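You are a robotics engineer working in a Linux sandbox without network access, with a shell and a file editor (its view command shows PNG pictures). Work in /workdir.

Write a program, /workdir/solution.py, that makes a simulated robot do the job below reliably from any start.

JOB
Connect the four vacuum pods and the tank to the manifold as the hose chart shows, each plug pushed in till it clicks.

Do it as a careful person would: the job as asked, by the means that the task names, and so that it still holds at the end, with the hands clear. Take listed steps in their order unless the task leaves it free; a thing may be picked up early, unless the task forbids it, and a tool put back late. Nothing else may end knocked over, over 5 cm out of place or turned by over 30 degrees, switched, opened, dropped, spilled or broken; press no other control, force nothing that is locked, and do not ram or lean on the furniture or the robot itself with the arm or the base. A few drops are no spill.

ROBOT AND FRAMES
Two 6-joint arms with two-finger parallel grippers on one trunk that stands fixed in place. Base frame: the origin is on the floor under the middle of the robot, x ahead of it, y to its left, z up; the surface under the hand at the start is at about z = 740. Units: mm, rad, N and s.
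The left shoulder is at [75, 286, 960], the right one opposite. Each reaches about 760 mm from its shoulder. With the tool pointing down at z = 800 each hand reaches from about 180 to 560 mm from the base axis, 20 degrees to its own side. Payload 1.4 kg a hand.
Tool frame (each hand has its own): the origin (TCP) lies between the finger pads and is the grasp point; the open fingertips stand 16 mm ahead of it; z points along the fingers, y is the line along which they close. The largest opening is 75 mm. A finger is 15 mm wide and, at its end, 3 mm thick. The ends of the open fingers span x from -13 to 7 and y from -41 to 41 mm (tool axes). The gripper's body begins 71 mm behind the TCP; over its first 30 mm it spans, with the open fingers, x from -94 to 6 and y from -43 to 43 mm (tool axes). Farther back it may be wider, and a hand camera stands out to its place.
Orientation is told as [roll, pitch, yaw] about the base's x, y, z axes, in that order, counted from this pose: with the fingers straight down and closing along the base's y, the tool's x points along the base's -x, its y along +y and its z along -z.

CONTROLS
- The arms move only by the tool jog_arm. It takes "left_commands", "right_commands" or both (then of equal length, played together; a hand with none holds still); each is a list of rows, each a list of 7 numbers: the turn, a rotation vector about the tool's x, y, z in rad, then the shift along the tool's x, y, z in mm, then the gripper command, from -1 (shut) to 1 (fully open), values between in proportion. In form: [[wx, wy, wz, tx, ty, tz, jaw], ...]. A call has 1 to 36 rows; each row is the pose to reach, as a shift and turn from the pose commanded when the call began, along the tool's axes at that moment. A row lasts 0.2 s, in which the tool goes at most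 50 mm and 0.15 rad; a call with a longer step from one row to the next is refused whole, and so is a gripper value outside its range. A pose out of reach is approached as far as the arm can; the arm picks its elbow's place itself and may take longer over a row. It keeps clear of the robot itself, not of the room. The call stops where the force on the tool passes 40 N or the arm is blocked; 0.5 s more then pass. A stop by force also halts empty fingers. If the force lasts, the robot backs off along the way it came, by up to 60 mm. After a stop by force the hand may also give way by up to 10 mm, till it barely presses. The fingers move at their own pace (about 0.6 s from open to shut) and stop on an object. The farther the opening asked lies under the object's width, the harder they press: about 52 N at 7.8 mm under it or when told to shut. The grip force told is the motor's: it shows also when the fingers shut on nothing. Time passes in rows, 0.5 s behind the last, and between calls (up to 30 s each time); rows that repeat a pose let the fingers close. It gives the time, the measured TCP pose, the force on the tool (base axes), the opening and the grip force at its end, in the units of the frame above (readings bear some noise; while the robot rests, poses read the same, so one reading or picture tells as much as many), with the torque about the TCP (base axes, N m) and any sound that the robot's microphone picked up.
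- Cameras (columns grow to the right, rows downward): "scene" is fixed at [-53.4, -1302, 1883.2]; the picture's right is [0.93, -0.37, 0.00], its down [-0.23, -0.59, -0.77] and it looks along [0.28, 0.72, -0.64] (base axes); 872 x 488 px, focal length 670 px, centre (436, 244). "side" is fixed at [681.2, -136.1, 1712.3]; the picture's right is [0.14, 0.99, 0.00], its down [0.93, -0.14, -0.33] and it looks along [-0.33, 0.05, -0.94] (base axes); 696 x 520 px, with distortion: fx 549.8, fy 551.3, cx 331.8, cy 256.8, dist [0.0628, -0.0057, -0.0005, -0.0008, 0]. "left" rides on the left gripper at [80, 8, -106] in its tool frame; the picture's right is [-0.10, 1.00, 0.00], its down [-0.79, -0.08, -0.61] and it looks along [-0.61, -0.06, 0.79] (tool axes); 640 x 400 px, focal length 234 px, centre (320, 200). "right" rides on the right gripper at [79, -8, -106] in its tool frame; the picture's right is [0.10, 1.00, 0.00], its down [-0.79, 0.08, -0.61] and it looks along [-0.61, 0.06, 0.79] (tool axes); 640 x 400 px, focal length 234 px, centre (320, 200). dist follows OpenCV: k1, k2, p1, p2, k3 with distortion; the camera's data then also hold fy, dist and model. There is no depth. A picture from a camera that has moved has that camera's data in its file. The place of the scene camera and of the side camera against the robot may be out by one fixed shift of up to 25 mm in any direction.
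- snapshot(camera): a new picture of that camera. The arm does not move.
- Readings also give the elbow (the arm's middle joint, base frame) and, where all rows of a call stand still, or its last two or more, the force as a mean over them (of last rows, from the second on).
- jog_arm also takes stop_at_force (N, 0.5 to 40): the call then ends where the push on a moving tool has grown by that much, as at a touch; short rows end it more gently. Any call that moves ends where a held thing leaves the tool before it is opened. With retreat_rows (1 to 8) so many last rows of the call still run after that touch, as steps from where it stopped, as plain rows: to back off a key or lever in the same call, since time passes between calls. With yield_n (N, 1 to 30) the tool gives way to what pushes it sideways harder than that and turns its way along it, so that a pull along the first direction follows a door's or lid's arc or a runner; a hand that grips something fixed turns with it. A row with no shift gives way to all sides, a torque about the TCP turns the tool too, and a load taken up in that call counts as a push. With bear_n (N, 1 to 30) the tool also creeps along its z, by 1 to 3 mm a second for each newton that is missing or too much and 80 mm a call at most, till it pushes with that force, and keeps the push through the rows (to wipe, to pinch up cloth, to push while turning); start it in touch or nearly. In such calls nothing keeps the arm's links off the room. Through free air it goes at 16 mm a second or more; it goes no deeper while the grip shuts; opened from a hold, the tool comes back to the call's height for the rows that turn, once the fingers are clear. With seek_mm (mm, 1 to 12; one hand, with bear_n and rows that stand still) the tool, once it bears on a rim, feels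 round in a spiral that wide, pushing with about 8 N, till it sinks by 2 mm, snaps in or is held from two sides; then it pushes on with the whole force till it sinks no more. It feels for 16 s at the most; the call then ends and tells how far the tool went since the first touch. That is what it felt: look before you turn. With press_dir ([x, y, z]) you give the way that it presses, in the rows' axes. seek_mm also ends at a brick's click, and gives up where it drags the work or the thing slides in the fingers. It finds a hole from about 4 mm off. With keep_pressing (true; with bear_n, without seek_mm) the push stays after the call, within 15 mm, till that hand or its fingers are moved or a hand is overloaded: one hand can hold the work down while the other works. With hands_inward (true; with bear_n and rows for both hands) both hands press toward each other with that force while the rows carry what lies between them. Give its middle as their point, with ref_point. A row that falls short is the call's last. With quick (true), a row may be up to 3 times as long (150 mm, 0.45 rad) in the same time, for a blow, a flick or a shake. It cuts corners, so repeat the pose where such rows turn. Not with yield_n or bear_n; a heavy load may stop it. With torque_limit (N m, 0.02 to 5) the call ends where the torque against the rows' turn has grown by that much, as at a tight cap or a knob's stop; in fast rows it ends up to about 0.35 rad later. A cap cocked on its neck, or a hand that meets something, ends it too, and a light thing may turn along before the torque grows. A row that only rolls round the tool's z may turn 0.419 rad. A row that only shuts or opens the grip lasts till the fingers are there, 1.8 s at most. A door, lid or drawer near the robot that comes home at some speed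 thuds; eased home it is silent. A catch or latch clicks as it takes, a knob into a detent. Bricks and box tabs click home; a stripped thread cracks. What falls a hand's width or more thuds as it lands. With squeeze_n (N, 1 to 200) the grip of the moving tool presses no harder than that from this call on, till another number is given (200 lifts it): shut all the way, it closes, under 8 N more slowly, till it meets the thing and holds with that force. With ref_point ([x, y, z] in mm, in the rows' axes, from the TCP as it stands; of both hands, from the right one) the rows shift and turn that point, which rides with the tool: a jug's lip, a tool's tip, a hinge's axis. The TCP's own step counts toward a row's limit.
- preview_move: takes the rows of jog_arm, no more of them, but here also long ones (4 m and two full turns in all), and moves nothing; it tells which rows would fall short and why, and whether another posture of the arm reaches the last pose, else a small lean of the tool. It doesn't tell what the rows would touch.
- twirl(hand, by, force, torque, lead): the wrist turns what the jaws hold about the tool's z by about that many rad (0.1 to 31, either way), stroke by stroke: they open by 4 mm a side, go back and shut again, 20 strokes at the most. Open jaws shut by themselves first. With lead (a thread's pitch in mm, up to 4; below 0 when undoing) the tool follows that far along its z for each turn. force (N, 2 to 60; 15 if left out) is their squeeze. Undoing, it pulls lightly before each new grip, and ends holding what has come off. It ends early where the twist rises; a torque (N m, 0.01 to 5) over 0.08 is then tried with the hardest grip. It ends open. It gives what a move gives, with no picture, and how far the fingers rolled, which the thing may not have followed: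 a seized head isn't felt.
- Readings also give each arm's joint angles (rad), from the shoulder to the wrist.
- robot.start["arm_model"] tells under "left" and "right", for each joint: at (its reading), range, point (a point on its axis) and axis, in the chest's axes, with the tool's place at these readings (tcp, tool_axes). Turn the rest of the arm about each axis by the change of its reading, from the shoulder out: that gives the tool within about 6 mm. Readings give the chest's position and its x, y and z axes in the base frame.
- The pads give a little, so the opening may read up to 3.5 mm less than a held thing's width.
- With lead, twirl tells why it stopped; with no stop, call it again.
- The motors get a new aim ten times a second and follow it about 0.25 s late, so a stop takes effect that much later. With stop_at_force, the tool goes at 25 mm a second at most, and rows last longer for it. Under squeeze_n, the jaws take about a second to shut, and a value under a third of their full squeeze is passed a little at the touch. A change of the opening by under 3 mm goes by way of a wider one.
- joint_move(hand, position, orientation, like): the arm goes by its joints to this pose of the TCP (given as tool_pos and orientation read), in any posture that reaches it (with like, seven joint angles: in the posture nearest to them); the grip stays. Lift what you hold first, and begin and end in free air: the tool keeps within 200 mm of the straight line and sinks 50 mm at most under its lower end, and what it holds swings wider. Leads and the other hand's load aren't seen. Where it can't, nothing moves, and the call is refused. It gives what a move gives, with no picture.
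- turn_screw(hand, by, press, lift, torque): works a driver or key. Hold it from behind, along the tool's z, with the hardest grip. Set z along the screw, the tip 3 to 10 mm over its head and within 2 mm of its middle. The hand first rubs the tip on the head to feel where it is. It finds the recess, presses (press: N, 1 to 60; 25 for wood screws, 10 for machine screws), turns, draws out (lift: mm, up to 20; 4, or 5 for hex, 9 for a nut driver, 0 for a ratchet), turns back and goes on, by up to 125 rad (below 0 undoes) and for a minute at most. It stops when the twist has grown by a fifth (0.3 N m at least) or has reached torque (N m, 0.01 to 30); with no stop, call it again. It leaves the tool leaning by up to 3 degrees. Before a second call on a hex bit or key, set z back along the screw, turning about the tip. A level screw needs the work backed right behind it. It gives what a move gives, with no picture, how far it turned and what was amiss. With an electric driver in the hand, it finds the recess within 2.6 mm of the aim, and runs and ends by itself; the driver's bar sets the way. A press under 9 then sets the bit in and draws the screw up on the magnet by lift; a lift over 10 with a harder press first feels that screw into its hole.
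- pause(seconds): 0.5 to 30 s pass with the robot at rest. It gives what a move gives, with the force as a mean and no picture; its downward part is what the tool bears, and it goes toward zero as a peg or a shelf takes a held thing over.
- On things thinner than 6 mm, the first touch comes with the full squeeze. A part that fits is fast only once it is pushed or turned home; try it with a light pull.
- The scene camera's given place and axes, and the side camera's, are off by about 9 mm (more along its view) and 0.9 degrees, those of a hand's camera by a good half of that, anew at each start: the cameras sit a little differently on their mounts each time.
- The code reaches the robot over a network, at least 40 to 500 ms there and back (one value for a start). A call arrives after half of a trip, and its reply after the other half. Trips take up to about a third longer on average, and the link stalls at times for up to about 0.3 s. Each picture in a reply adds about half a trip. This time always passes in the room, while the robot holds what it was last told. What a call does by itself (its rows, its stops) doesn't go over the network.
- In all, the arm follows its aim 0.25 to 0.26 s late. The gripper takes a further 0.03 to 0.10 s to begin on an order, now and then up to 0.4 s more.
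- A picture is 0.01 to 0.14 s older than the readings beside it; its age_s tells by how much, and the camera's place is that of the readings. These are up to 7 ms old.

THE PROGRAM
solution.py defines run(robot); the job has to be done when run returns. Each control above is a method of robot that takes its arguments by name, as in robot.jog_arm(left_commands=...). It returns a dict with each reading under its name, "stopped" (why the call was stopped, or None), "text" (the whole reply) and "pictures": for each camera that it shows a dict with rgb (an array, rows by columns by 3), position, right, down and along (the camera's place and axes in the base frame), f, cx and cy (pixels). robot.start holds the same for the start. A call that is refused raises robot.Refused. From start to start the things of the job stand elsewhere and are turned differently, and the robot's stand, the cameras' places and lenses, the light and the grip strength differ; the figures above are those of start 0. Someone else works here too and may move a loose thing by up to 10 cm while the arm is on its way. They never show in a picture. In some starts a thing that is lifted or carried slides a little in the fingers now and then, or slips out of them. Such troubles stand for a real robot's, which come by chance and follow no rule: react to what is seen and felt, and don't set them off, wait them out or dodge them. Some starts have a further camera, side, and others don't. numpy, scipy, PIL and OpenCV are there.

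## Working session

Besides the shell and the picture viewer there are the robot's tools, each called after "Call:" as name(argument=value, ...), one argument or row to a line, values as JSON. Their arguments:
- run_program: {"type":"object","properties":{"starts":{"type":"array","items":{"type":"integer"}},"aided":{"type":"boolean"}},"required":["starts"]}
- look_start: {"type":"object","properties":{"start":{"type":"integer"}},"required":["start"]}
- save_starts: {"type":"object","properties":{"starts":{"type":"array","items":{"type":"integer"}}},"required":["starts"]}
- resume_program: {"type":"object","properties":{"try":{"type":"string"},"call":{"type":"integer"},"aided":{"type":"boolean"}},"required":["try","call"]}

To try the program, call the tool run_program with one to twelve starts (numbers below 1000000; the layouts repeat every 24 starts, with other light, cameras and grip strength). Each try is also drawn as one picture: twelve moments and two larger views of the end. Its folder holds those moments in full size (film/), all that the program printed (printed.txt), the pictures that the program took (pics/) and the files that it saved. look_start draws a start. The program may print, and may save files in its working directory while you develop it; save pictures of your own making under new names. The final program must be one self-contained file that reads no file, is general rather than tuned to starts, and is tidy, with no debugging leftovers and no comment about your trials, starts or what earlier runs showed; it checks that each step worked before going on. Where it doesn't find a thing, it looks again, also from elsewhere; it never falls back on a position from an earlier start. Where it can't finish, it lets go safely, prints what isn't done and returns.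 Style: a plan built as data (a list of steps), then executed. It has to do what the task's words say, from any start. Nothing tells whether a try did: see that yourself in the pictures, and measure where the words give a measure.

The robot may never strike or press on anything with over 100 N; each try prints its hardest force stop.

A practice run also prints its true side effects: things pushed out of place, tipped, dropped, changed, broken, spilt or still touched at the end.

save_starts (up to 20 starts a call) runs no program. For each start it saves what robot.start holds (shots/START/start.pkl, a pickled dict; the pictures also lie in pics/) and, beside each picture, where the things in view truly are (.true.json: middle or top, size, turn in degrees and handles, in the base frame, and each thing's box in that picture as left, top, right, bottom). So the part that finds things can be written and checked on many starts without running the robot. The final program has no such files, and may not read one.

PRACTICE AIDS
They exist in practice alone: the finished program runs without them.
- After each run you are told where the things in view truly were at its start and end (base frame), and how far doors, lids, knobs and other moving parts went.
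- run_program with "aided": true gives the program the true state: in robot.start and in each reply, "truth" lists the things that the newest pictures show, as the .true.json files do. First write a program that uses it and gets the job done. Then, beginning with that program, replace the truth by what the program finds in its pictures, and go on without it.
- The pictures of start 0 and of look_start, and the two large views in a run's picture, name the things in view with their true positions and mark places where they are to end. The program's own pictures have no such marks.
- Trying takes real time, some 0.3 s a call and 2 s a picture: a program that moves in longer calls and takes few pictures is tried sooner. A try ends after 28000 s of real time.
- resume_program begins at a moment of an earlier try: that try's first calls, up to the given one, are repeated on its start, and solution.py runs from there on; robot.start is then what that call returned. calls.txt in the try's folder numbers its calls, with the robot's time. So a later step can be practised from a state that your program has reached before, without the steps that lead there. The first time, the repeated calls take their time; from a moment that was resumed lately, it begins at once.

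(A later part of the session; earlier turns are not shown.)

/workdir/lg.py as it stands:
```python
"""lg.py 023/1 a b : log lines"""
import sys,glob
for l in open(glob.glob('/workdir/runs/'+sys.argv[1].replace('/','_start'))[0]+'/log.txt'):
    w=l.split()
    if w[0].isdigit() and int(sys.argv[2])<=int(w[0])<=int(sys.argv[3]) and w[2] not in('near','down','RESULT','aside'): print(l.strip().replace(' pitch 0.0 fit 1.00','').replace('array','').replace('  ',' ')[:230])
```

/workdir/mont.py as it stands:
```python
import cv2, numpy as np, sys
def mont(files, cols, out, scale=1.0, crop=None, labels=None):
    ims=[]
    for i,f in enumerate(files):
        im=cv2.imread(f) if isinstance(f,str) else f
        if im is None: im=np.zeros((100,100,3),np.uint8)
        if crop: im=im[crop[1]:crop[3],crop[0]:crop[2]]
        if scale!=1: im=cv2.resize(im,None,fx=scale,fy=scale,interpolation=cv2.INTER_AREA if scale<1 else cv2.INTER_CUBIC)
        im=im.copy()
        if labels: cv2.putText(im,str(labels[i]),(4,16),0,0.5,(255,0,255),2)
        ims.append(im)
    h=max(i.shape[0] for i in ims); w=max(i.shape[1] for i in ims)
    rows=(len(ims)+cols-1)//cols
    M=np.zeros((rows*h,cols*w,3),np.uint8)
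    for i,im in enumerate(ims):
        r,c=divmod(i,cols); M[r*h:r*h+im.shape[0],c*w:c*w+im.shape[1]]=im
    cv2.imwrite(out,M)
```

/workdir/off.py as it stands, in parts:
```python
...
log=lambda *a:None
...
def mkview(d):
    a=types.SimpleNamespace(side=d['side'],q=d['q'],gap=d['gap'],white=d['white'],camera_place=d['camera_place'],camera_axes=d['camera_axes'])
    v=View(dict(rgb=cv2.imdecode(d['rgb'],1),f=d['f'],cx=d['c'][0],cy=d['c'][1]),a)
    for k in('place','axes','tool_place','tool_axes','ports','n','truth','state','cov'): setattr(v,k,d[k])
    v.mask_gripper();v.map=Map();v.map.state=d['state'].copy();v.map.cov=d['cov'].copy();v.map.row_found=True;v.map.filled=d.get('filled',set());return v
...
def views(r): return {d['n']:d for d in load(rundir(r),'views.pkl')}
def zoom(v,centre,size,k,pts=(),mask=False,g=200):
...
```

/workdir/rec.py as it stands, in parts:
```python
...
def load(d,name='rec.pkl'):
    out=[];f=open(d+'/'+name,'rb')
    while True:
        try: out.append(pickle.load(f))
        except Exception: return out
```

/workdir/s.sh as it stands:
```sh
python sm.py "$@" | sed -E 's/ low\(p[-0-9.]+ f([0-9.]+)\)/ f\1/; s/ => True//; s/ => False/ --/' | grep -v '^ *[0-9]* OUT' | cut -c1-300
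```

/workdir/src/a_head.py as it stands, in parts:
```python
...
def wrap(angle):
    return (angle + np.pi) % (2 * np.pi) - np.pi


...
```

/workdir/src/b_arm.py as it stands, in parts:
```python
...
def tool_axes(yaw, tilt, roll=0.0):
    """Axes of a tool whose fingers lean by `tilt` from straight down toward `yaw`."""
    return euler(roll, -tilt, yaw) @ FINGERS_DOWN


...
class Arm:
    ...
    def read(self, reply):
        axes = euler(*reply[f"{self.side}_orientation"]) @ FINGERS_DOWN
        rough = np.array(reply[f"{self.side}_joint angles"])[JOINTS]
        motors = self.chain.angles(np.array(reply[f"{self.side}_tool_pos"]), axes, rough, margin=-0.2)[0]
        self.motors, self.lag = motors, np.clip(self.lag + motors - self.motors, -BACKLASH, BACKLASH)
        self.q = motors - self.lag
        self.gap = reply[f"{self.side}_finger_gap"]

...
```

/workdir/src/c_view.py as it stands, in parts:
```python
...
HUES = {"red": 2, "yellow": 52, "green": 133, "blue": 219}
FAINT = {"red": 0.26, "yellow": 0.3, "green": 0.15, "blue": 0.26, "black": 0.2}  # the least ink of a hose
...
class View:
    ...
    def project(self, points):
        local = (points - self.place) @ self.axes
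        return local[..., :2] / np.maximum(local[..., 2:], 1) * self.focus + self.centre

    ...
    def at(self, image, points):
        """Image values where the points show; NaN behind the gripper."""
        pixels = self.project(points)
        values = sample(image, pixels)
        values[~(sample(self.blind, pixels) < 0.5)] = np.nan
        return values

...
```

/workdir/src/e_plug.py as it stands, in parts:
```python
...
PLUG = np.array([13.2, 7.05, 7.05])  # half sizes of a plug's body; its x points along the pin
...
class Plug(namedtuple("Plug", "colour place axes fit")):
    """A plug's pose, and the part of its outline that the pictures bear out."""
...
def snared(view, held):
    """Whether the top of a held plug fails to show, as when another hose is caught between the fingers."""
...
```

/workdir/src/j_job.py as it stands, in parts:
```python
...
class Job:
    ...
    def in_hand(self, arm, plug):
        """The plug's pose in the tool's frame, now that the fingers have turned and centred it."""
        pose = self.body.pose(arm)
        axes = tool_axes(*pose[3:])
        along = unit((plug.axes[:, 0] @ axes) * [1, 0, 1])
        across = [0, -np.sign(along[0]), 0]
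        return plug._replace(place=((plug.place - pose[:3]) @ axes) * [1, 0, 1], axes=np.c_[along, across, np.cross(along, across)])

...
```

View /workdir/v/a.png

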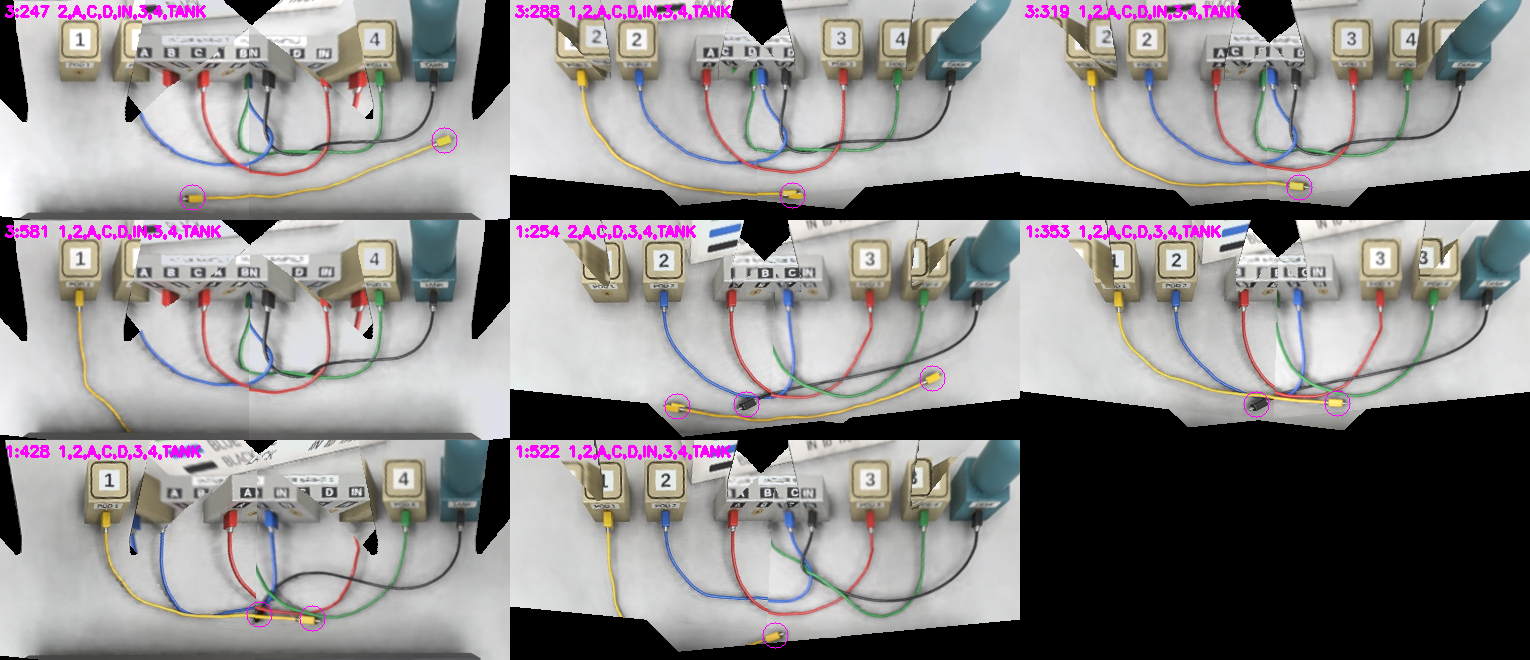

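```bash
cd /workdir && cat > t57.py <<'E'
import re,glob
for f in sorted(glob.glob('runs/02[4-8]_start*/log.txt')+glob.glob('runs/030_start*/log.txt')):
    cur=None
    for l in open(f):
        w=l.split()
        if len(w)<3: continue
        if w[2]=='MOVE': kind='Piece' if 'Piece' in l else 'Plug'; lay='TO' in l
        if w[2]=='high':
            m=re.search(r'\[([-\d. ]+)\] yaw ([-\d.]+).*\(([-\d.]+), ([-\d.]+), ([-\d.]+), (\w+)\)',l)
            cur=m and (m[1],m[2],round(float(m[3]),2),float(m[4]),float(m[5]),m[6])
        if w[2]=='down': dn=l.split('down')[1].strip()[:60]
        if w[2]=='gap' and cur and (cur[4] or abs(cur[3])>.5): print(f[5:-8],w[0],kind,'LAY' if lay else 'in ',cur,'gap',w[3],dn)
E
python t57.py | sort -k3,3 -s | cut -c1-170
```

```text
024_start6 63 Piece LAY (' 488.3 -257.8  747.4', '-69.2', 0.15, 0.0, 0.3, 'False') gap 4.40 [-0.9  0.6  1.3]
024_start7 63 Piece LAY (' 436.5 -255.5  747.4', '-74.3', 0.5, 0.0, 0.3, 'False') gap 0.10 [ 0.3  0.4 -0.2]
026_start1 323 Piece LAY ('197.9 129.7 747.4', '-89.2', 0.5, 0.0, 0.55, 'True') gap 4.00 [-2.4 -0.1  9.0]
026_start12 285 Piece LAY ('205.9  56.1 747.4', '-89.2', 0.15, 0.0, 0.3, 'True') gap 5.30 [-0.7  1.0  4.9]
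026_start19 325 Piece LAY ('189.2 114.0 747.4', '95.4', 0.5, 0.0, 0.55, 'False') gap 4.50 [-3.4  0.7  7.9]
026_start23 330 Piece LAY ('191.7 -45.4 747.4', '88.5', 0.5, 0.0, 0.55, 'False') gap 4.60 [-0.9 -0.1  5.6]
026_start23 363 Piece LAY ('197.6 302.1 747.4', '-59.9', -0.2, 0.0, -0.3, 'False') gap 4.90 [-2.2 -0.0  3.2]
026_start3 291 Piece LAY (' 403.2 -323.8  747.4', '-98.3', -0.2, 0.0, 0.55, 'False') gap 3.60 [-0.1  0.7  2.1]
028_start27 289 Piece LAY ('192.4   9.9 747.4', '98.9', 0.5, 0.0, 0.3, 'False') gap 4.50 [ 1.2 -0.9  4.0]
028_start28 643 Piece LAY ('444.4 127.1 747.4', '-68.9', 0.15, 0.0, 0.3, 'False') gap 3.20 [-1.2 -0.3  2.8]
028_start46 216 Piece LAY (' 216.5 -151.6  747.4', '-102.3', 0.15, 0.0, 0.3, 'True') gap 4.60 [ 0.2 -0.1  3.8]
028_start47 280 Piece LAY ('188.9   2.4 747.4', '93.1', 0.5, 0.0, 0.55, 'False') gap 0.00 [ 0.2 -1.3  6.2]
030_start27 438 Piece LAY ('185.0 -37.8 747.4', '-78.9', -0.4, -1.1, 0.0, 'True') gap 4.50 [-2.0 -0.7  5.4] TRUE 164 118 747 t90
030_start3 312 Piece LAY ('192.4 -19.8 747.4', '-89.2', -0.4, -1.1, 0.0, 'True') gap 4.30 [-1.9  1.0  6.2] TRUE 190 -69 748 t92
030_start3 568 Piece LAY ('210.4 152.1 747.4', '87.0', -0.2, -0.7, 0.0, 'False') gap 4.90 [-0.6  0.2  0.2] TRUE 205 -58 747 t90
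024_start14 269 Plug in  ('263.0 224.0 747.4', '84.6', 0.61, -0.2, 0.3, 'False') gap 14.00 [-0.8  1.9  4.4]
024_start14 307 Plug in  ('209.0  -9.0 747.4', '-90.8', 0.61, 0.0, -0.3, 'False') gap 14.70 [-1.3  1.5  1.2]
024_start2 63 Plug in  ('494.0 -74.0 747.4', '106.2', 0.61, -0.42, -0.3, 'False') gap 15.80 [-0.4 -0.4  4.1]
024_start2 325 Plug in  ('253.0 239.0 747.4', '95.4', 0.61, -0.42, 0.3, 'False') gap 13.80 [-1.3  1.2  2.6]
024_start4 391 Plug LAY ('226.0  45.0 747.4', '95.4', 0.15, 0.0, 0.3, 'False') gap 13.90 [ 0.1 -1.7  3.8]
024_start4 434 Plug in  (' 210.0 -168.0  747.4', '-95.4', 0.61, 0.0, -0.3, 'False') gap 14.20 [-1.4  0.0  2.7]
024_start6 253 Plug in  ('254.0 255.0 747.4', '84.6', 0.61, -0.2, 0.3, 'False') gap 14.10 [-1.4  1.0  3.3]
024_start7 243 Plug LAY ('205.0 131.0 747.4', '95.4', 0.5, 0.0, 0.3, 'False') gap 14.20 [ 0.2 -1.0  3.5]
024_start7 281 Plug in  ('195.0 -61.0 747.4', '-95.4', 0.61, -0.2, -0.3, 'False') gap 14.20 [-1.9  0.6  3.1]
024_start8 256 Plug LAY ('220.0 256.0 747.4', '86.2', 0.15, 0.0, 0.3, 'False') gap 14.00 [-1.2  0.9  2.9]
024_start8 299 Plug in  ('195.0  -7.0 747.4', '-95.4', 0.61, -0.2, -0.3, 'False') gap 14.20 [-1.8  0.7  3.4]
026_start1 309 Plug LAY ('203.0 190.0 747.4', '89.2', 0.5, 0.0, 0.3, 'False') gap 0.20 [2.2 3.4 7.7]
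026_start1 548 Plug in  ('417.0 187.0 747.4', '6.2', 0.61, 0.0, -0.3, 'False') gap 0.00 [-1.0 -0.1 -0.3]
026_start13 244 Plug in  (' 284.0 -254.0  747.4', '-100.0', 0.73, 0.42, -0.3, 'False') gap 14.20 [-0.5 -0.3  0.5]
026_start15 38 Plug in  (' 476.0 -367.0  747.4', '-80.0', 0.61, 0.0, 0.3, 'False') gap 13.80 [-0.6 -0.1  1.0]
026_start19 77 Plug in  ('437.0 -39.0 747.4', '55.4', 0.61, 0.0, -0.3, 'False') gap 14.70 [ 0.6 -0.3  2.2]
026_start19 285 Plug LAY ('192.0 171.0 747.4', '95.4', 0.5, 0.0, 0.55, 'False') gap 0.10 [-1.9  2.7 11.1]
026_start19 305 Plug LAY ('186.0 173.0 747.4', '95.4', 0.5, 0.0, 0.55, 'False') gap 0.00 [-4.7  4.1 11.6]
026_start19 376 Plug in  (' 192.0 -170.0  747.4', '-95.4', 0.61, -0.2, -0.3, 'False') gap 14.30 [-0.1  0.0  2.5]
026_start2 245 Plug in  ('251.0 237.0 747.4', '86.2', 0.61, -0.2, 0.3, 'False') gap 14.00 [-2.6  1.1  1.9]
026_start23 178 Plug in  ('207.0 329.0 747.4', '80.0', 0.61, 0.2, 0.3, 'False') gap 14.00 [-1.5  0.3  1.1]
026_start23 202 Plug LAY ('224.0 -97.0 747.4', '-84.6', -0.2, 0.0, 0.3, 'True') gap 13.90 [-0.8 -1.3  3.0]
026_start23 251 Plug in  ('194.0 156.0 747.4', '90.8', 0.61, 0.2, 0.3, 'False') gap 13.50 [-0.4 -1.1  0.4]
026_start3 62 Plug in  ('406.0 130.0 747.4', '64.6', 0.61, 0.0, -0.3, 'False') gap 14.20 [0.4 1.3 3.9]
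028_start25 257 Plug LAY ('201.0 187.0 747.4', '84.6', 0.5, 0.0, 0.55, 'False') gap 15.30 [3.2 0.2 4.1]
028_start25 302 Plug in  (' 186.0 -125.0  747.4', '-90.8', 0.61, -0.42, -0.3, 'False') gap 14.30 [ 1.0 -0.4  4.2]
028_start27 53 Plug in  ('403.0 130.0 747.4', '64.6', 0.61, 0.0, -0.3, 'False') gap 14.10 [-0.9  1.2  1.4]
028_start27 264 Plug in  (' 381.0 -395.0  747.4', '-75.4', 0.73, 0.0, 0.3, 'False') gap 13.70 [ 0.9 -0.1  0.7]
028_start27 328 Plug in  ('182.0 -75.0 747.4', '-90.8', 0.61, -0.42, -0.3, 'False') gap 13.90 [-0.3  2.1  2.7]
028_start28 322 Plug in  (' 197.0 -162.0  747.4', '-100.0', 0.61, 0.0, -0.3, 'False') gap 14.10 [-0.5 -0.5  1.8]
028_start28 490 Plug LAY ('412.0 189.0 747.4', '124.6', -0.2, 0.0, 0.3, 'True') gap 14.00 [-1.3  0.7 -0.2]
028_start28 595 Plug LAY ('401.0 180.0 747.4', '115.4', -0.2, 0.0, 0.3, 'True') gap 14.30 [ 0.5 -0.1  0.0]
028_start36 255 Plug LAY ('192.0 194.0 747.4', '95.4', 0.5, 0.0, 0.55, 'False') gap 15.20 [ 0.9 -1.4  2.5]
028_start36 294 Plug in  ('205.0 -61.0 747.4', '-95.4', 0.61, 0.0, -0.3, 'False') gap 14.10 [0.1 1.9 0.7]
028_start38 456 Plug in  ('262.0 223.0 747.4', '75.4', 0.61, 0.0, 0.3, 'False') gap 14.30 [-0.4 -0.4  2.1]
028_start40 224 Plug LAY ('202.0  93.0 747.4', '100.0', 0.15, 0.0, 0.3, 'False') gap 14.00 [0.6 0.2 1.3]
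028_start40 263 Plug in  (' 199.0 -115.0  747.4', '-95.4', 0.61, 0.0, -0.3, 'False') gap 14.10 [0.3 0.3 2.2]
028_start45 56 Plug in  (' 481.0 -216.0  747.4', '-75.4', 0.61, 0.0, 0.3, 'False') gap 13.90 [-1.5 -0.8  0.5]
028_start46 203 Plug LAY (' 208.0 -194.0  747.4', '-90.8', 0.15, 0.0, 0.3, 'True') gap 0.00 [-3.3 -1.9  1.6]
028_start47 164 Plug in  ('207.0 330.0 747.4', '80.0', 0.61, 0.2, 0.3, 'False') gap 15.40 [-0.0  0.2  1.1]
028_start47 236 Plug in  ('194.0 157.0 747.4', '90.8', 0.61, 0.2, 0.3, 'False') gap 14.00 [ 0.1 -0.3  2.2]
030_start1 321 Plug LAY ('205.0 179.0 747.4', '80.0', 0.5, 0.0, 0.3, 'False') gap 14.60 [0.9 0.0 3.1] TRUE 207 165 747 t90
030_start1 565 Plug in  ('188.0 -38.0 747.4', '-70.8', 0.61, -0.42, -0.3, 'False') gap 15.80 [-1.1  0.7  1.5] TRUE 189 -30 747 t90
030_start14 270 Plug in  ('263.0 222.0 747.4', '84.6', 0.61, -0.2, 0.3, 'False') gap 14.20 [-1.7  1.4  0.7] TRUE 265 224 747 t90
030_start24 159 Plug in  (' 283.0 -246.0  747.4', '-100.0', 0.73, 0.42, -0.3, 'False') gap 13.80 [-2.8 -1.5  1.9] TRUE 291 -245 747 t90
030_start27 53 Plug in  ('403.0 132.0 747.4', '64.6', 0.61, 0.0, -0.3, 'False') gap 14.10 [-1.4  0.3  1.6] TRUE 398 130 748 t90
030_start27 406 Plug LAY ('175.0 126.0 747.4', '90.8', 0.5, 0.0, 0.55, 'False') gap 16.70 [ 3.4 -0.7  4.4] TRUE 176 116 747 t90
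030_start27 421 Plug LAY ('172.0 129.0 747.4', '90.8', 0.5, 0.0, 0.55, 'False') gap 14.40 [ 0.7 -1.5  2.8] TRUE 175 117 747 t90
030_start27 468 Plug LAY ('204.0  68.0 747.4', '100.0', 0.5, 0.0, -0.55, 'True') gap 17.40 [1.7 1.1 2.7] TRUE 205 75 748 t89
030_start27 483 Plug LAY ('204.0  66.0 747.4', '95.4', 0.5, 0.0, -0.55, 'True') gap 0.00 [1.1 0.9 3.2] TRUE 233 80 748 t90
030_start27 532 Plug LAY ('200.0 155.0 747.4', '100.0', 0.5, 0.0, 0.3, 'False') gap 14.10 [ 0.4 -1.5  1.6] TRUE 202 146 747 t90
030_start28 283 Plug in  (' 200.0 -164.0  747.4', '-100.0', 0.61, 0.0, -0.3, 'False') gap 14.20 [-0.2 -0.4  2.3] TRUE 204 -153 747 t90
030_start3 62 Plug in  ('403.0 133.0 747.4', '64.6', 0.61, 0.0, -0.3, 'False') gap 13.70 [-1.4  1.3  2.3] TRUE 398 128 748 t90
030_start3 255 Plug LAY ('185.0 124.0 747.4', '100.0', 0.5, 0.0, 0.3, 'False') gap 14.10 [0.2 0.7 3.2] TRUE 184 116 747 t90
030_start38 188 Plug in  ('413.0  82.0 747.4', '30.8', 0.61, -0.42, 0.3, 'False') gap 14.00 [0.2 0.4 0.7] TRUE 415 94 751 t88
030_start4 213 Plug in  (' 245.0 -278.0  747.4', '-90.8', 0.73, 0.2, -0.3, 'False') gap 13.90 [-0.7 -0.8  0.6] TRUE 246 -275 747 t90
030_start4 318 Plug in  (' 185.0 -159.0  747.4', '-100.0', 0.61, 0.0, -0.3, 'False') gap 14.30 [0.7 0.4 3.0] TRUE 191 -147 747 t90
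030_start47 164 Plug in  ('216.0 322.0 747.4', '75.4', 0.61, 0.2, 0.3, 'False') gap 14.40 [-2.3  1.6  2.5] TRUE 214 318 747 t90
030_start47 433 Plug in  ('181.0  61.0 747.4', '89.2', 0.61, 0.2, 0.3, 'False') gap 13.90 [-0.7 -0.7  1.1] TRUE 186 53 747 t90
030_start5 217 Plug in  (' 301.0 -142.0  747.4', '-84.6', 0.73, 0.42, -0.3, 'False') gap 13.70 [ 0.7 -1.4  4.5] TRUE 306 -136 747 t90
030_start8 286 Plug in  ('196.0 -10.0 747.4', '-95.4', 0.61, 0.0, -0.3, 'False') gap 14.40 [-0.9  0.7  2.8] TRUE 209 -4 747 t90
```

```bash
cd /workdir && python tv.py 030/14:33,94,196,223,346,625 030/38:267,322,385 030/27:73,128 030/1:153
```

```text
(no output)
```

View /workdir/v/a.png

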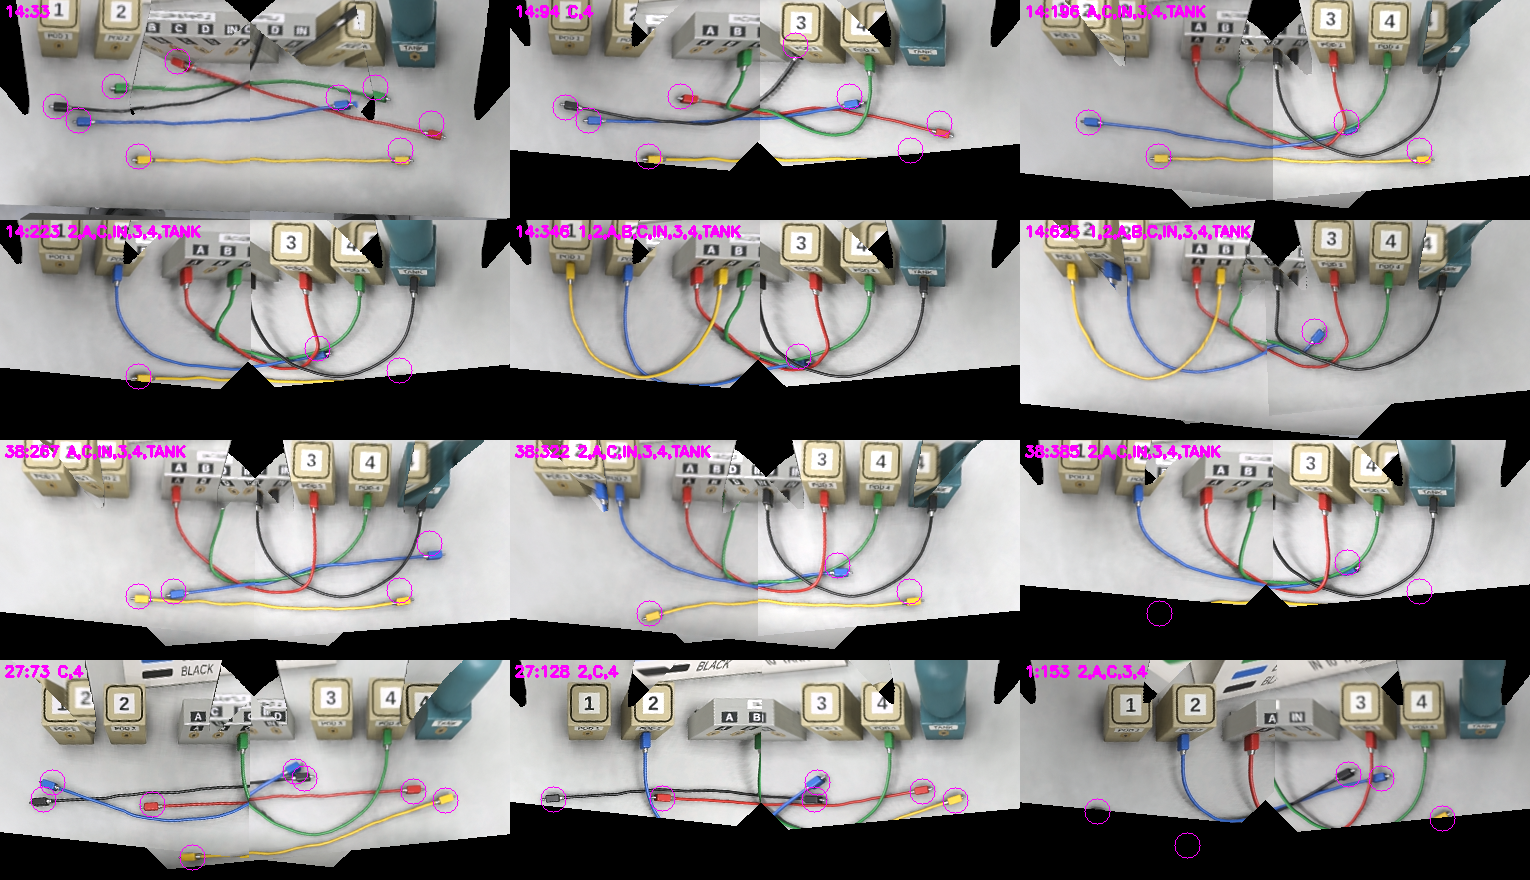

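```bash
cd /workdir && cat hg.py mv.py | head -60; grep -h "SNARED" runs/030_start*/log.txt | wc -l; for f in runs/030_start*/log.txt; do grep -H "SNARED" $f | awk '{print $1}' ; done | sed 's/runs\///; s/\/log.txt//' | tr '\n' ' '
```

```text
"""hg.py 026/1:n,n : crop round the fingertips (upright)"""
from off import *
ims=[];lab=[]
for a in sys.argv[1:]:
    r,ns=a.split(':');V=views(r.replace('/','_start'))
    for n in map(int,ns.split(',')):
        n=min(m for m in V if m>=n);v=mkview(V[n]);c=v.project(v.tool_place+v.tool_axes@[0,0,12])
        ims.append(zoom(v,c,(84,100),2.2)[::-1,::-1].copy());lab.append('%s:%d'%(r[4:],n))
mont(ims,lab,8) if False else None
for im,l in zip(ims,lab): cv2.putText(im,l,(2,12),0,.45,(255,0,255),1)
while len(ims)%8: ims.append(0*ims[0])
cv2.imwrite('v/a.png',np.vstack([np.hstack(ims[k:k+8]) for k in range(0,len(ims),8)]))
"""mv.py 024/1:148,159 ... : high and low views of picks (upright), detector and fit re-run"""
from off import *
import re
def box(v,p):
    c=np.array([(x,y,z) for x in(-1,1) for y in(-1,1) for z in(-1,1)])*PLUG
    E=[np.linspace(a,b,6) for i,a in enumerate(c) for b in c[:i] if (a!=b).sum()==1 and a[2]+b[2]>0]+[np.linspace([13,0,0],[23,0,0],6)]
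    return v.project(p.at(np.vstack(E)))
def picks(r):
    out={};cur=None
    for l in open(rundir(r.replace('/','_start'))+'/log.txt'):
        w=l.split()
        if len(w)<4: continue
        if w[2]=='MOVE':
            m=re.search(r'(Plug|Piece) (\w+) \[(.*?)\] yaw (\S+)',l);cur=out[int(w[0])]=dict(thing={'Plug':Plug,'Piece':Piece}[m[1]](m[2],np.array(m[3].split(),float),euler(0,0,np.radians(float(m[4]))),1))
        elif w[2] in('high','low','grip'): cur[w[2]]=int(w[0])
    return out
if __name__=='__main__':
  ims=[];lab=[]
  for a in sys.argv[1:]:
    r,ns=a.split(':');V=views(r.replace('/','_start'));P=picks(r)
    for n in map(int,ns.split(',')):
        p=P[n];t=p['thing'];h=mkview(V[p['high']]);isp=not isinstance(t,Piece)
        a=max(loose_plugs(h.map,h,t.colour,t),default=None,key=lambda p:p.fit) if isp else find_hose(h,t)
        S=[(h,a)]
        if 'low' in p and a:
            l=mkview(V[p['low']]);S.append((l,fit_lying(h,l,a) if isp else find_hose(l,a)))
        for v,q in S:
            c=(q or t).place;w=int(95*v.focus/np.linalg.norm(c-v.place))
            ims.append(cv2.resize(zoom(v,v.project(c),(w,w),190/w,[(box(v,q),(255,0,255))] if q else []),(190,190))[::-1,::-1].copy());lab.append('%s:%d %s %s'%(r[4:],n,t.colour[:3],q and '%.2f z%d'%(q.fit,q.place[2]-740)))
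        if len(S)<2: ims.append(0*ims[-1]);lab.append('')
  mont(ims,8,'v/a.png',labels=lab)
15
030_start1:162 030_start14:554 030_start17:325 030_start17:357 030_start27:137 030_start27:169 030_start27:308 030_start27:360 030_start27:549 030_start38:178 030_start38:189 030_start38:331 030_start38:599 030_start5:90 030_start5:269 
```

```bash
cd /workdir && python hg.py 030/1:162 030/14:554 030/17:325,357 030/27:137,169,308,360,549 030/38:178,189,331,599 030/5:90,269; for s in 17 5 24 28 4 8; do sh s.sh "030_start$s" | sed -E 's/ x[89],[-0-9]+,[-0-9]+,t[0-9]+//g' | grep -v "off[-0-9.]* |[0-9!]* [-0-9]* [-0-9]* [-0-9]* t[0-9]* SNAP$" | cut -c1-200; done
```

```text
== 030_start17
165@217 yellow POD 1 R LAY f0.96 g13.8 off-9.0 --
253@335 black IN R f0.88 g13.7 off-4.2 MISS MISS POP, MISS MISS --
283@375 black IN R high:None --
316@418 yellow B R f0.51 g13.9 off2.01 SNARED low(p-3.2 f0.81) BRUSH g0.00 --
348@454 yellow B R f0.45 STOPF g13.4 off-17. SNARED low(p-1.1 f0.39) --
401@516 yellow B R Piece LAY f0.51 --
416@539 yellow B R Piece LAY f0.83 --
431@561 yellow B L Piece LAY MISS f0.83 g4.90 --
 [P1 13 8] [P2 13 8] [A 14 8] [C 14 8] [D 13 8] [IN 13 8] [P3 14 8] [P4 14 9] [TANK 14 8] 542 733 END [] 29
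== 030_start5
81@117 yellow POD 1 L f0.52 g13.8 off1.26 SNARED low(p-0.5 f0.33) --
130@190 blue D L f0.58 g13.9 off-9.4 RE-0.3 |148 0 0 0 t90 SNAP
 [P1 14 8] [P2 14 8] [B 14 9] [D 13 8] [C 13 8] [IN 14 8] [P3 14 8] [P4 14 8] [TANK 14 9] STOPF 396 577 END [] 20
== 030_start24
60@80 green C L Piece LAY f0.64 g13.7 --
253@340 yellow POD 1 R LAY f0.93 g13.8 off-0.6 --
 [P1 13 8] [P2 14 8] [A 13 9] [C 14 8] [D 14 8] [IN 14 8] [P3 14 8] [P4 14 8] [TANK 13 8] 389 546 END [] 21
== 030_start28
231@341 yellow POD 1 R LAY f0.95 g13.9 off-9.7 --
 [P1 13 9] [P2 14 8] [A 13 8] [C 14 8] [D 14 9] [IN 13 9] [P3 14 8] [P4 14 8] [TANK 14 8] 371 572 END [] 20
== 030_start4
183@291 black TANK R Piece LAY f0.81 --
192@310 black TANK R LAY f0.91 g0.00 --
205@334 black TANK R f0.55 g13.9 off4.88 RE-0.5 |223 5 0 -1 t93 SNAP
257@416 yellow POD 1 R LAY f0.95 g14.0 off-8.5 --
279@448 yellow POD 1 L f0.96 g14.0 off-3.1 |293 -2 -1 0 t89 x6,0,1,t88 SNAP
 [P1 14 8] [P2 14 8] [A 14 8] [C 14 8] [D 14 8] [IN 14 8] [P3 14 9] [P4 14 8] [TANK 13 8] 406 677 END [] 22
== 030_start8
126@224 red A L f0.62 g14.2 off0.22 |140 3 0 -4 t99 x6,0,-5,t104 x6,0,-5,t105 MISS |152 4 0 -3 t98 SNAP
210@374 black IN R f0.69 g13.8 off-6.0 RE-3.3 |228 1 0 0 t91 SNAP
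238@422 yellow POD 1 L LAY f0.98 g13.9 off-8.5 --
 [P1 13 8] [P2 14 9] [A 13 7] [C 14 9] [D 14 8] [IN 14 8] [P3 13 9] [P4 14 9] [TANK 14 7] 374 686 END [] 20
```

View /workdir/v/a.png

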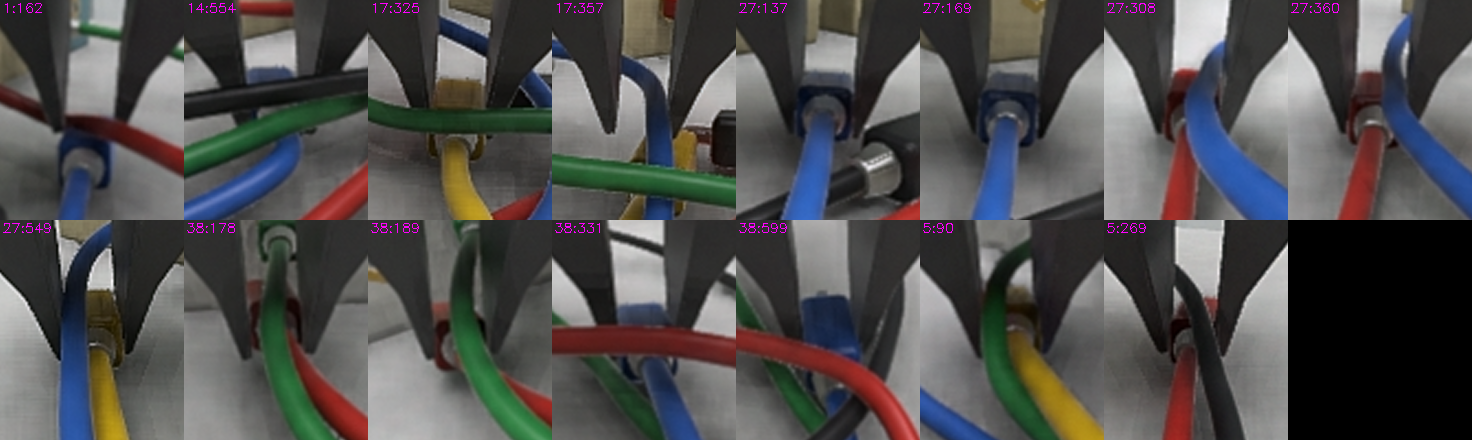

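```bash
cd /workdir && grep -H "force on the tool" runs/030_start*/log.txt | cut -c1-420; python lg.py 030/17 253 283 | cut -c1-250; python lg.py 030/17 348 358 | cut -c1-250;  python lg.py 030/5 375 396 | cut -c1-250
```

```text
runs/030_start14/log.txt:448 785 STOPPED stopped in row 11 (left hand): the force on the tool passed its limit at 40 N (the readings are from after the stop); the commanded pose is now the measured one [array([431.5,  20.1, 778.0,  -0.0,   0.6,  -0.0])]
runs/030_start17/log.txt:356 465 STOPPED stopped in row 1 (right hand): the force on the tool passed its limit at 63 N (the readings are from after the stop); the commanded pose is now the measured one [array([ 336.5, -142.7,  771.1,   -0.8,    0.7,    0.0])]
runs/030_start27/log.txt:81 122 STOPPED stopped in row 1 (right hand): the force on the tool passed its limit at 40 N (the readings are from after the stop); the commanded pose is now the measured one [array([367.7, -78.8, 772.5,  -0.8,   0.4,   0.1])]
runs/030_start27/log.txt:322 461 STOPPED stopped in row 2 (right hand): the force on the tool passed its limit at 52 N (the readings are from after the stop); the commanded pose is now the measured one [array([258.8,  38.4, 771.5,   1.7,   0.6,   0.0])]
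runs/030_start27/log.txt:745 1104 STOPPED stopped in row 4 (right hand): the force on the tool passed its limit at 40 N (the readings are from after the stop); the commanded pose is now the measured one [array([ 396.6, -367.9,  779.2,   -0.0,    0.8,    0.1])]
runs/030_start38/log.txt:109 176 STOPPED stopped in row 4 (right hand): the force on the tool passed its limit at 40 N (the readings are from after the stop); the commanded pose is now the measured one [array([ 404.4, -343.1,  774.1,   -0.0,    0.7,   -0.1])]
runs/030_start5/log.txt:391 572 STOPPED stopped in row 4 (right hand): the force on the tool passed its limit at 40 N (the readings are from after the stop); the commanded pose is now the measured one [array([ 481.7, -375.9,  786.3,   -0.0,    0.8,    0.0])]
253 335 seen black (288 1 109 0.74)
253 335 option IN 2.63 0 Plug None
253 335 MOVE black IN right Plug black [288.0  1.0 747.4] yaw 109.2 pitch 0.0 fit 0.74 2.63
255 341 high black [280.0 14.0 747.4] yaw 110.8 pitch 0.0 fit 0.66 (0.6108652381980153, 0, 0, False)
257 343 low black [287.7 -4.7 763.8] yaw 109.9 pitch 9.9 fit 0.88 0.19 TRUE 289 -1 761 t98
261 348 gap 13.70
262 348 grip black [-1.4 -0.0 14.5] yaw -180.0 pitch 25.7 fit 0.88 -> black [ 0.5 -0.1 15.4] yaw 180.0 pitch 31.7 fit 0.38 -4.28
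263 353 MISS [('right', ([ 376.6, -135.9, 818.9,  -0.0,  0.6,  0.0]), ([ 6.5, 17.8, 5.6]))]
265 354 MISS [('right', ([ 379.7, -173.7, 781.9,  -0.0,  0.6,  0.0]), ([14.7, 25.6, 9.7]))]
266 359 HEARD pop, pop
266 359 MISS [('right', ([ 391.9, -186.4, 760.8,  1.5,  0.6,  0.0]), ([-37.7, -28.4,  0.7]))]
268 362 MISS [('right', ([ 352.0, -215.3, 880.0,  1.5,  0.5,  0.2]), ([13.7, -3.7, -8.8]))]
271 366 seen
274 368 seen
277 370 seen
280 373 seen
280 373 CHECK ['POD 1', 'B', 'IN']
283 375 seen yellow (319 103 65 0.71) (335 -105 120 0.84); black (359 -198 31 0.72)
283 375 option B 14.81 8 Plug None
283 375 option POD 1 4.17 10 Plug None
283 375 option IN 0.00 11 Plug None
283 375 MOVE black IN right Plug black [ 359.0 -198.0 747.4] yaw 30.8 pitch 0.0 fit 0.72 0.00
348 454 seen yellow (332 -142 -45 0.64); black (321 -172 29 0.75)
348 454 option B 5.00 4 Plug None
348 454 MOVE yellow B right Plug yellow [ 332.0 -142.0 747.4] yaw -44.6 pitch 0.0 fit 0.64 5.00
350 458 high yellow [ 337.0 -147.0 747.4] yaw -50.8 pitch 0.0 fit 0.55 (0.6108652381980153, 0, 0, False)
352 460 low yellow [ 336.3 -147.8 748.1] yaw -46.6 pitch -2.4 fit 0.45 0.27 TRUE 341 -141 749 t85
356 465 STOPPED stopped in row 1 (right hand): the force on the tool passed its limit at 63 N (the readings are from after the stop); the commanded pose is now the measured one [([ 336.5, -142.7, 771.1,  -0.8,  0.7,  0.0])]
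356 465 gap 13.40
357 465 grip yellow [11.4 -0.0 20.3] yaw -180.0 pitch 40.4 fit 0.45 -> yellow [27.8 1.8 11.2] yaw 180.0 pitch 56.9 fit 0.09 SNARED -17.87
375 547 push [ 0.7 -0.3 0.3] REL 9 0 0 t91
382 557 PROVE POD 4 14.00 [ 1.9 -0.5 0.0] REL 8 0 0 t91
383 560 push [1.1 0.5 0.4] REL 9 0 0 t90
390 570 PROVE TANK 14.00 [-0.0 -1.1 -0.8] REL 9 0 0 t91
391 572 STOPPED stopped in row 4 (right hand): the force on the tool passed its limit at 40 N (the readings are from after the stop); the commanded pose is now the measured one [([ 481.7, -375.9, 786.3,  -0.0,  0.8,  0.0])]
391 572 push [1.7 2.8 0.8] REL 9 0 0 t90
396 577 END [] 20
```

```bash
cd /workdir && python tv.py 030/17:253,283,316,348,431 && cp v/a.png v/b.png && python hg.py 030/17:255,257,262,264 030/17:350,352,357 && python - <<'E'
import cv2,numpy as np
a,b=cv2.imread('/workdir/v/a.png'),cv2.imread('/workdir/v/b.png')
w=max(a.shape[1],b.shape[1]);p=lambda i:np.pad(i,((0,0),(0,w-i.shape[1]),(0,0)))
cv2.imwrite('/workdir/v/a.png',np.vstack([p(b),p(a)]))
E
```

```text
(no output)
```

View /workdir/v/a.png

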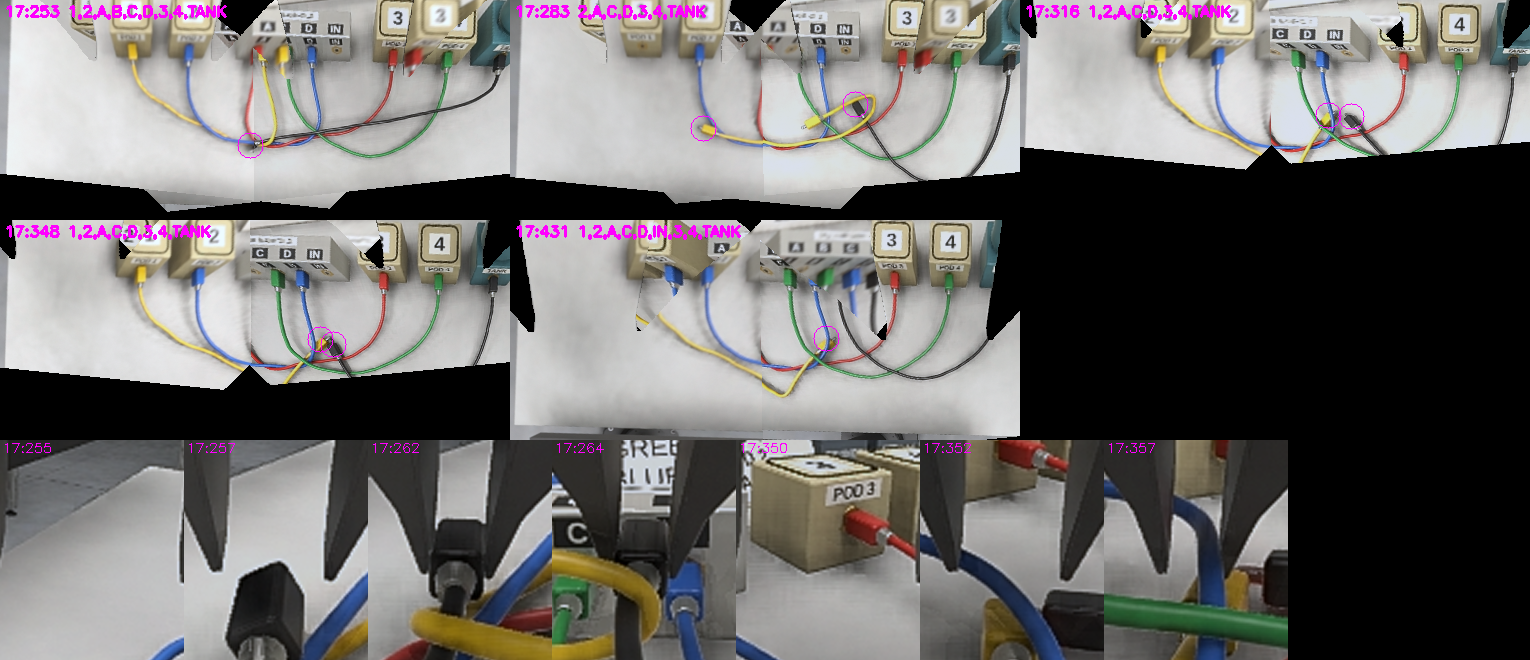

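```bash
cd /workdir && grep -E "^(35[2-7]) " runs/030_start17/log.txt | cut -c1-200; grep -E "^(7[7-9]|8[01]|31[6-9]|32[0-3]) " runs/030_start27/log.txt | cut -c1-200; grep -ho "limit at [0-9]* N" runs/0[2-3]*/log.txt | sort | uniq -c; python - <<'E'
import re,glob,numpy as np
R=[]
for f in sorted(glob.glob('/workdir/runs/02[68]_start*/log.txt')+glob.glob('/workdir/runs/030_start*/log.txt')):
    L=open(f).read().split('\n')
    for i,l in enumerate(L):
        w=l.split()
        if len(w)>3 and w[2]=='MOVE': kind='Piece' if 'Piece' in l else 'Plug'
        if len(w)>3 and w[2]=='down':
            m=np.array(re.search(r'\[(.*?)\]',l)[1].split(),float)
            g=[x for x in L[i+1:i+4] if ' gap ' in x]
            if g: R.append((kind=='Plug',m[2],float(g[0].split()[3]),'STOPPED' in L[i+1]))
R=np.array(R)
for k in(1,0):
  for a,b in((-9,1),(1,2),(2,3),(3,4),(4,5),(5,6),(6,8),(8,30)):
    r=R[(R[:,0]==k)&(R[:,1]>a)&(R[:,1]<=b)];print(k,a,b,len(r),'ok',int((((r[:,2]>12.5)&(r[:,2]<15)) if k else ((r[:,2]>2)&(r[:,2]<6.6))).sum()),'stop',int(r[:,3].sum()))
E
```

```text
352 460 low yellow [ 336.3 -147.8  748.1] yaw -46.6 pitch -2.4 fit 0.45 0.27 TRUE 341 -141 749 t85
355 464 down [ 4.6 -2.2  6.0] TRUE 342 -140 748 t89
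356 465 STOPPED stopped in row 1 (right hand): the force on the tool passed its limit at 63 N (the readings are from after the stop); the commanded pose is now the measured one [array([ 336.5, -142.7,
356 465 gap 13.40
357 465 grip yellow [11.4 -0.0 20.3] yaw -180.0 pitch 40.4 fit 0.45 -> yellow [27.8  1.8 11.2] yaw 180.0 pitch 56.9 fit 0.09 SNARED -17.87
77 117 low blue [361.9 -90.3 750.8] yaw -53.3 pitch -15.4 fit 0.69 0.17 TRUE 358 -90 752 t74
80 121 down [ 0.6 -5.8  6.5] TRUE 357 -93 749 t84
81 122 STOPPED stopped in row 1 (right hand): the force on the tool passed its limit at 40 N (the readings are from after the stop); the commanded pose is now the measured one [array([367.7, -78.8, 77
81 122 gap 10.00
322 461 STOPPED stopped in row 2 (right hand): the force on the tool passed its limit at 52 N (the readings are from after the stop); the commanded pose is now the measured one [array([258.8,  38.4, 7
322 461 MISS [('right', array([259.8,  34.9, 757.7,   1.7,   0.6,   0.0]), array([-1.0,  3.5, 13.8]))]
     34 limit at 40 N
      1 limit at 41 N
      1 limit at 44 N
      1 limit at 45 N
      1 limit at 46 N
      1 limit at 49 N
      1 limit at 52 N
      1 limit at 55 N
      1 limit at 63 N
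1 -9 1 272 ok 260 stop 0
1 1 2 102 ok 95 stop 1
1 2 3 48 ok 44 stop 2
1 3 4 23 ok 18 stop 1
1 4 5 18 ok 14 stop 0
1 5 6 8 ok 4 stop 2
1 6 8 6 ok 2 stop 1
1 8 30 5 ok 1 stop 0
0 -9 1 24 ok 21 stop 0
0 1 2 17 ok 15 stop 0
0 2 3 12 ok 11 stop 0
0 3 4 12 ok 11 stop 0
0 4 5 5 ok 2 stop 0
0 5 6 4 ok 3 stop 0
0 6 8 5 ok 2 stop 0
0 8 30 1 ok 1 stop 0
```

```bash
cd /workdir && cat t46.py pk.py off.py | head -120
```

```text
from off import *
import pickle,re,sys
P=pickle.load(open('grips.pkl','rb'))
print([p['id'][2:]+'+'*p['ok']+'P'*p['pop'] for p in P if snared(mkview(p['grip']),Plug(*p['held']))])
print('guess',[p['id'][2:]+'+'*p['ok']+'P'*p['pop'] for p in P if snared(mkview(p['grip']),Plug(*p['guess'])) and not snared(mkview(p['grip']),Plug(*p['held']))])
"""builds picks.pkl: all plug picks of runs 024.. with their views"""
from off import *
import re,pickle
out=[]
for d in sorted(glob.glob('/workdir/runs/02[468]_*')+glob.glob('/workdir/runs/029_*')+glob.glob('/workdir/runs/03*_*')):
    try: V=views(d)
    except FileNotFoundError: continue
    cur=None
    for l in open(d+'/log.txt'):
        w=l.split()
        if len(w)<4: continue
        if w[2]=='MOVE':
            m=re.search(r'(Plug|Piece) (\w+) \[(.*?)\] yaw (\S+)',l)
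            cur=dict(id=d.split('/')[-1].replace('_start','/')+':'+w[0],kind=m[1],colour=m[2],place=np.array(m[3].split(),float),yaw=np.radians(float(m[4])),lay=' TO ' in l,pop=0,snap=0,slits=[],stop=0);out.append(cur)
        elif cur is None: continue
        elif w[2] in('high','low','grip','regrip'):
            cur[w[2]]=V[int(w[0])];cur[w[2]+'_line']=l
        elif w[2] in('aside','slit'): cur['slits'].append(V[int(w[0])])
        elif w[2]=='gap': cur['gap']=float(w[3])
        elif w[2]=='STOPPED': cur['stop']+=1
        elif w[2]=='HEARD': cur['pop']+='pop' in l;cur['snap']+='snap' in l
        elif w[2]=='RESULT': cur['ok']=w[-1]=='True';cur=None
pickle.dump(out,open('picks.pkl','wb'));print(len(out))
"""offline helpers"""
import glob,sys,time,json,types
from rec import load,unpack
from mont import mont
from dbg import show
log=lambda *a:None
keep_view=log;true=unseated=lambda p:''
exec(''.join(open(f).read()+'\n' for f in sorted(glob.glob('/workdir/src/*.py'))))
np.set_printoptions(suppress=True,linewidth=200,precision=2)
def bgr(v,g=200): return np.clip(v.rgb[...,::-1]*g,0,255).astype(np.uint8).copy()
def mkview(d):
    a=types.SimpleNamespace(side=d['side'],q=d['q'],gap=d['gap'],white=d['white'],camera_place=d['camera_place'],camera_axes=d['camera_axes'])
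    v=View(dict(rgb=cv2.imdecode(d['rgb'],1),f=d['f'],cx=d['c'][0],cy=d['c'][1]),a)
    for k in('place','axes','tool_place','tool_axes','ports','n','truth','state','cov'): setattr(v,k,d[k])
    v.mask_gripper();v.map=Map();v.map.state=d['state'].copy();v.map.cov=d['cov'].copy();v.map.row_found=True;v.map.filled=d.get('filled',set());return v
def rundir(r): return glob.glob(f'/workdir/runs/*{r}')[0] if not r.startswith('/') else r
def views(r): return {d['n']:d for d in load(rundir(r),'views.pkl')}
def zoom(v,centre,size,k,pts=(),mask=False,g=200):
    c=np.round(centre).astype(int);x0,y0=c[0]-size[0]//2,c[1]-size[1]//2
    M=np.array([[k,0,-k*x0+(k-1)/2],[0,k,-k*y0+(k-1)/2]],float);im=cv2.warpAffine(bgr(v,g),M,(int(size[0]*k),int(size[1]*k)),flags=cv2.INTER_CUBIC)
    if mask:
        m=cv2.warpAffine(v.blind,M,im.shape[1::-1],flags=cv2.INTER_NEAREST).astype(np.uint8);im[cv2.morphologyEx(m,cv2.MORPH_GRADIENT,np.ones((2,2)))>0]=(255,255,0)
    for P,col in pts:
        for p in np.reshape(P,(-1,2)):
            if np.isfinite(p).all(): cv2.circle(im,tuple((M@np.r_[p,1]).round().astype(int)),1,col,-1)
    return im
```

```bash
cd /workdir && cat > t58.py <<'E'
"""snared statistics on all grip views"""
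from off import *
import pickle,re
out=[]
for d in sorted(glob.glob('/workdir/runs/02[468]_*')+glob.glob('/workdir/runs/030_*')):
    try: V=views(d)
    except FileNotFoundError: continue
    for l in open(d+'/log.txt'):
        w=l.split()
        if len(w)>4 and w[2]=='grip' and '->' in l:
            m=re.search(r'-> (\w+) \[(.*?)\] yaw (\S+) pitch (\S+)',l)
            yaw,p=np.radians([float(m[3]),float(m[4])])
            x=np.array([np.cos(yaw)*np.cos(p),0,np.sin(p)]);y=np.array([0,-np.sign(x[0]),0])
            held=Plug(m[1],np.array(m[2].split(),float),np.c_[x,y,np.cross(x,y)],1)
            v=mkview(V[int(w[0])])
            top = held.at(np.array([[(x, y, PLUG[2]) for x in np.linspace(-12, 4, 7)] for y in np.linspace(-5.5, 5.5, 12)]))
            c=v.project(v.tool_place+v.tool_axes@[0,0,12])
            out.append(dict(id=d.split('/')[-1].replace('_start','/')+':'+w[0],colour=m[1],rgb=np.nan_to_num(v.in_hand(v.rgb,top)),sn=snared(v,held),im=zoom(v,c,(60,70),2)[::-1,::-1].copy()))
pickle.dump(out,open('tops.pkl','wb'))
print(len(out),sum(o['sn'] for o in out))
E
OMP_NUM_THREADS=1 python t58.py; cat > t59.py <<'E'
from off import *
import pickle
T=pickle.load(open('tops.pkl','rb'))
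def level(o):
    hue, s, v = cv2.split(cv2.cvtColor(o['rgb'], cv2.COLOR_RGB2HSV))
    own=s*np.cos(np.minimum(1.5*np.abs(wrap(np.radians(hue-HUES[o['colour']]))),np.pi))
    return np.sort(np.sort(own,axis=0)[2])[-3]/FAINT[o['colour']]
L=sorted(((level(o),k) for k,o in enumerate(T) if o['colour']!='black'))[:60]
ims=[]
for l,k in L:
    im=T[k]['im'].copy();cv2.putText(im,'%.2f'%l,(2,12),0,.45,(255,0,255),1);cv2.putText(im,T[k]['id'][1:],(2,135),0,.4,(255,0,255),1);ims.append(im)
cv2.imwrite('v/a.png',np.vstack([np.hstack(ims[k:k+12]) for k in range(0,len(ims),12)]))
E
python t59.py
```

```text
554 40
```

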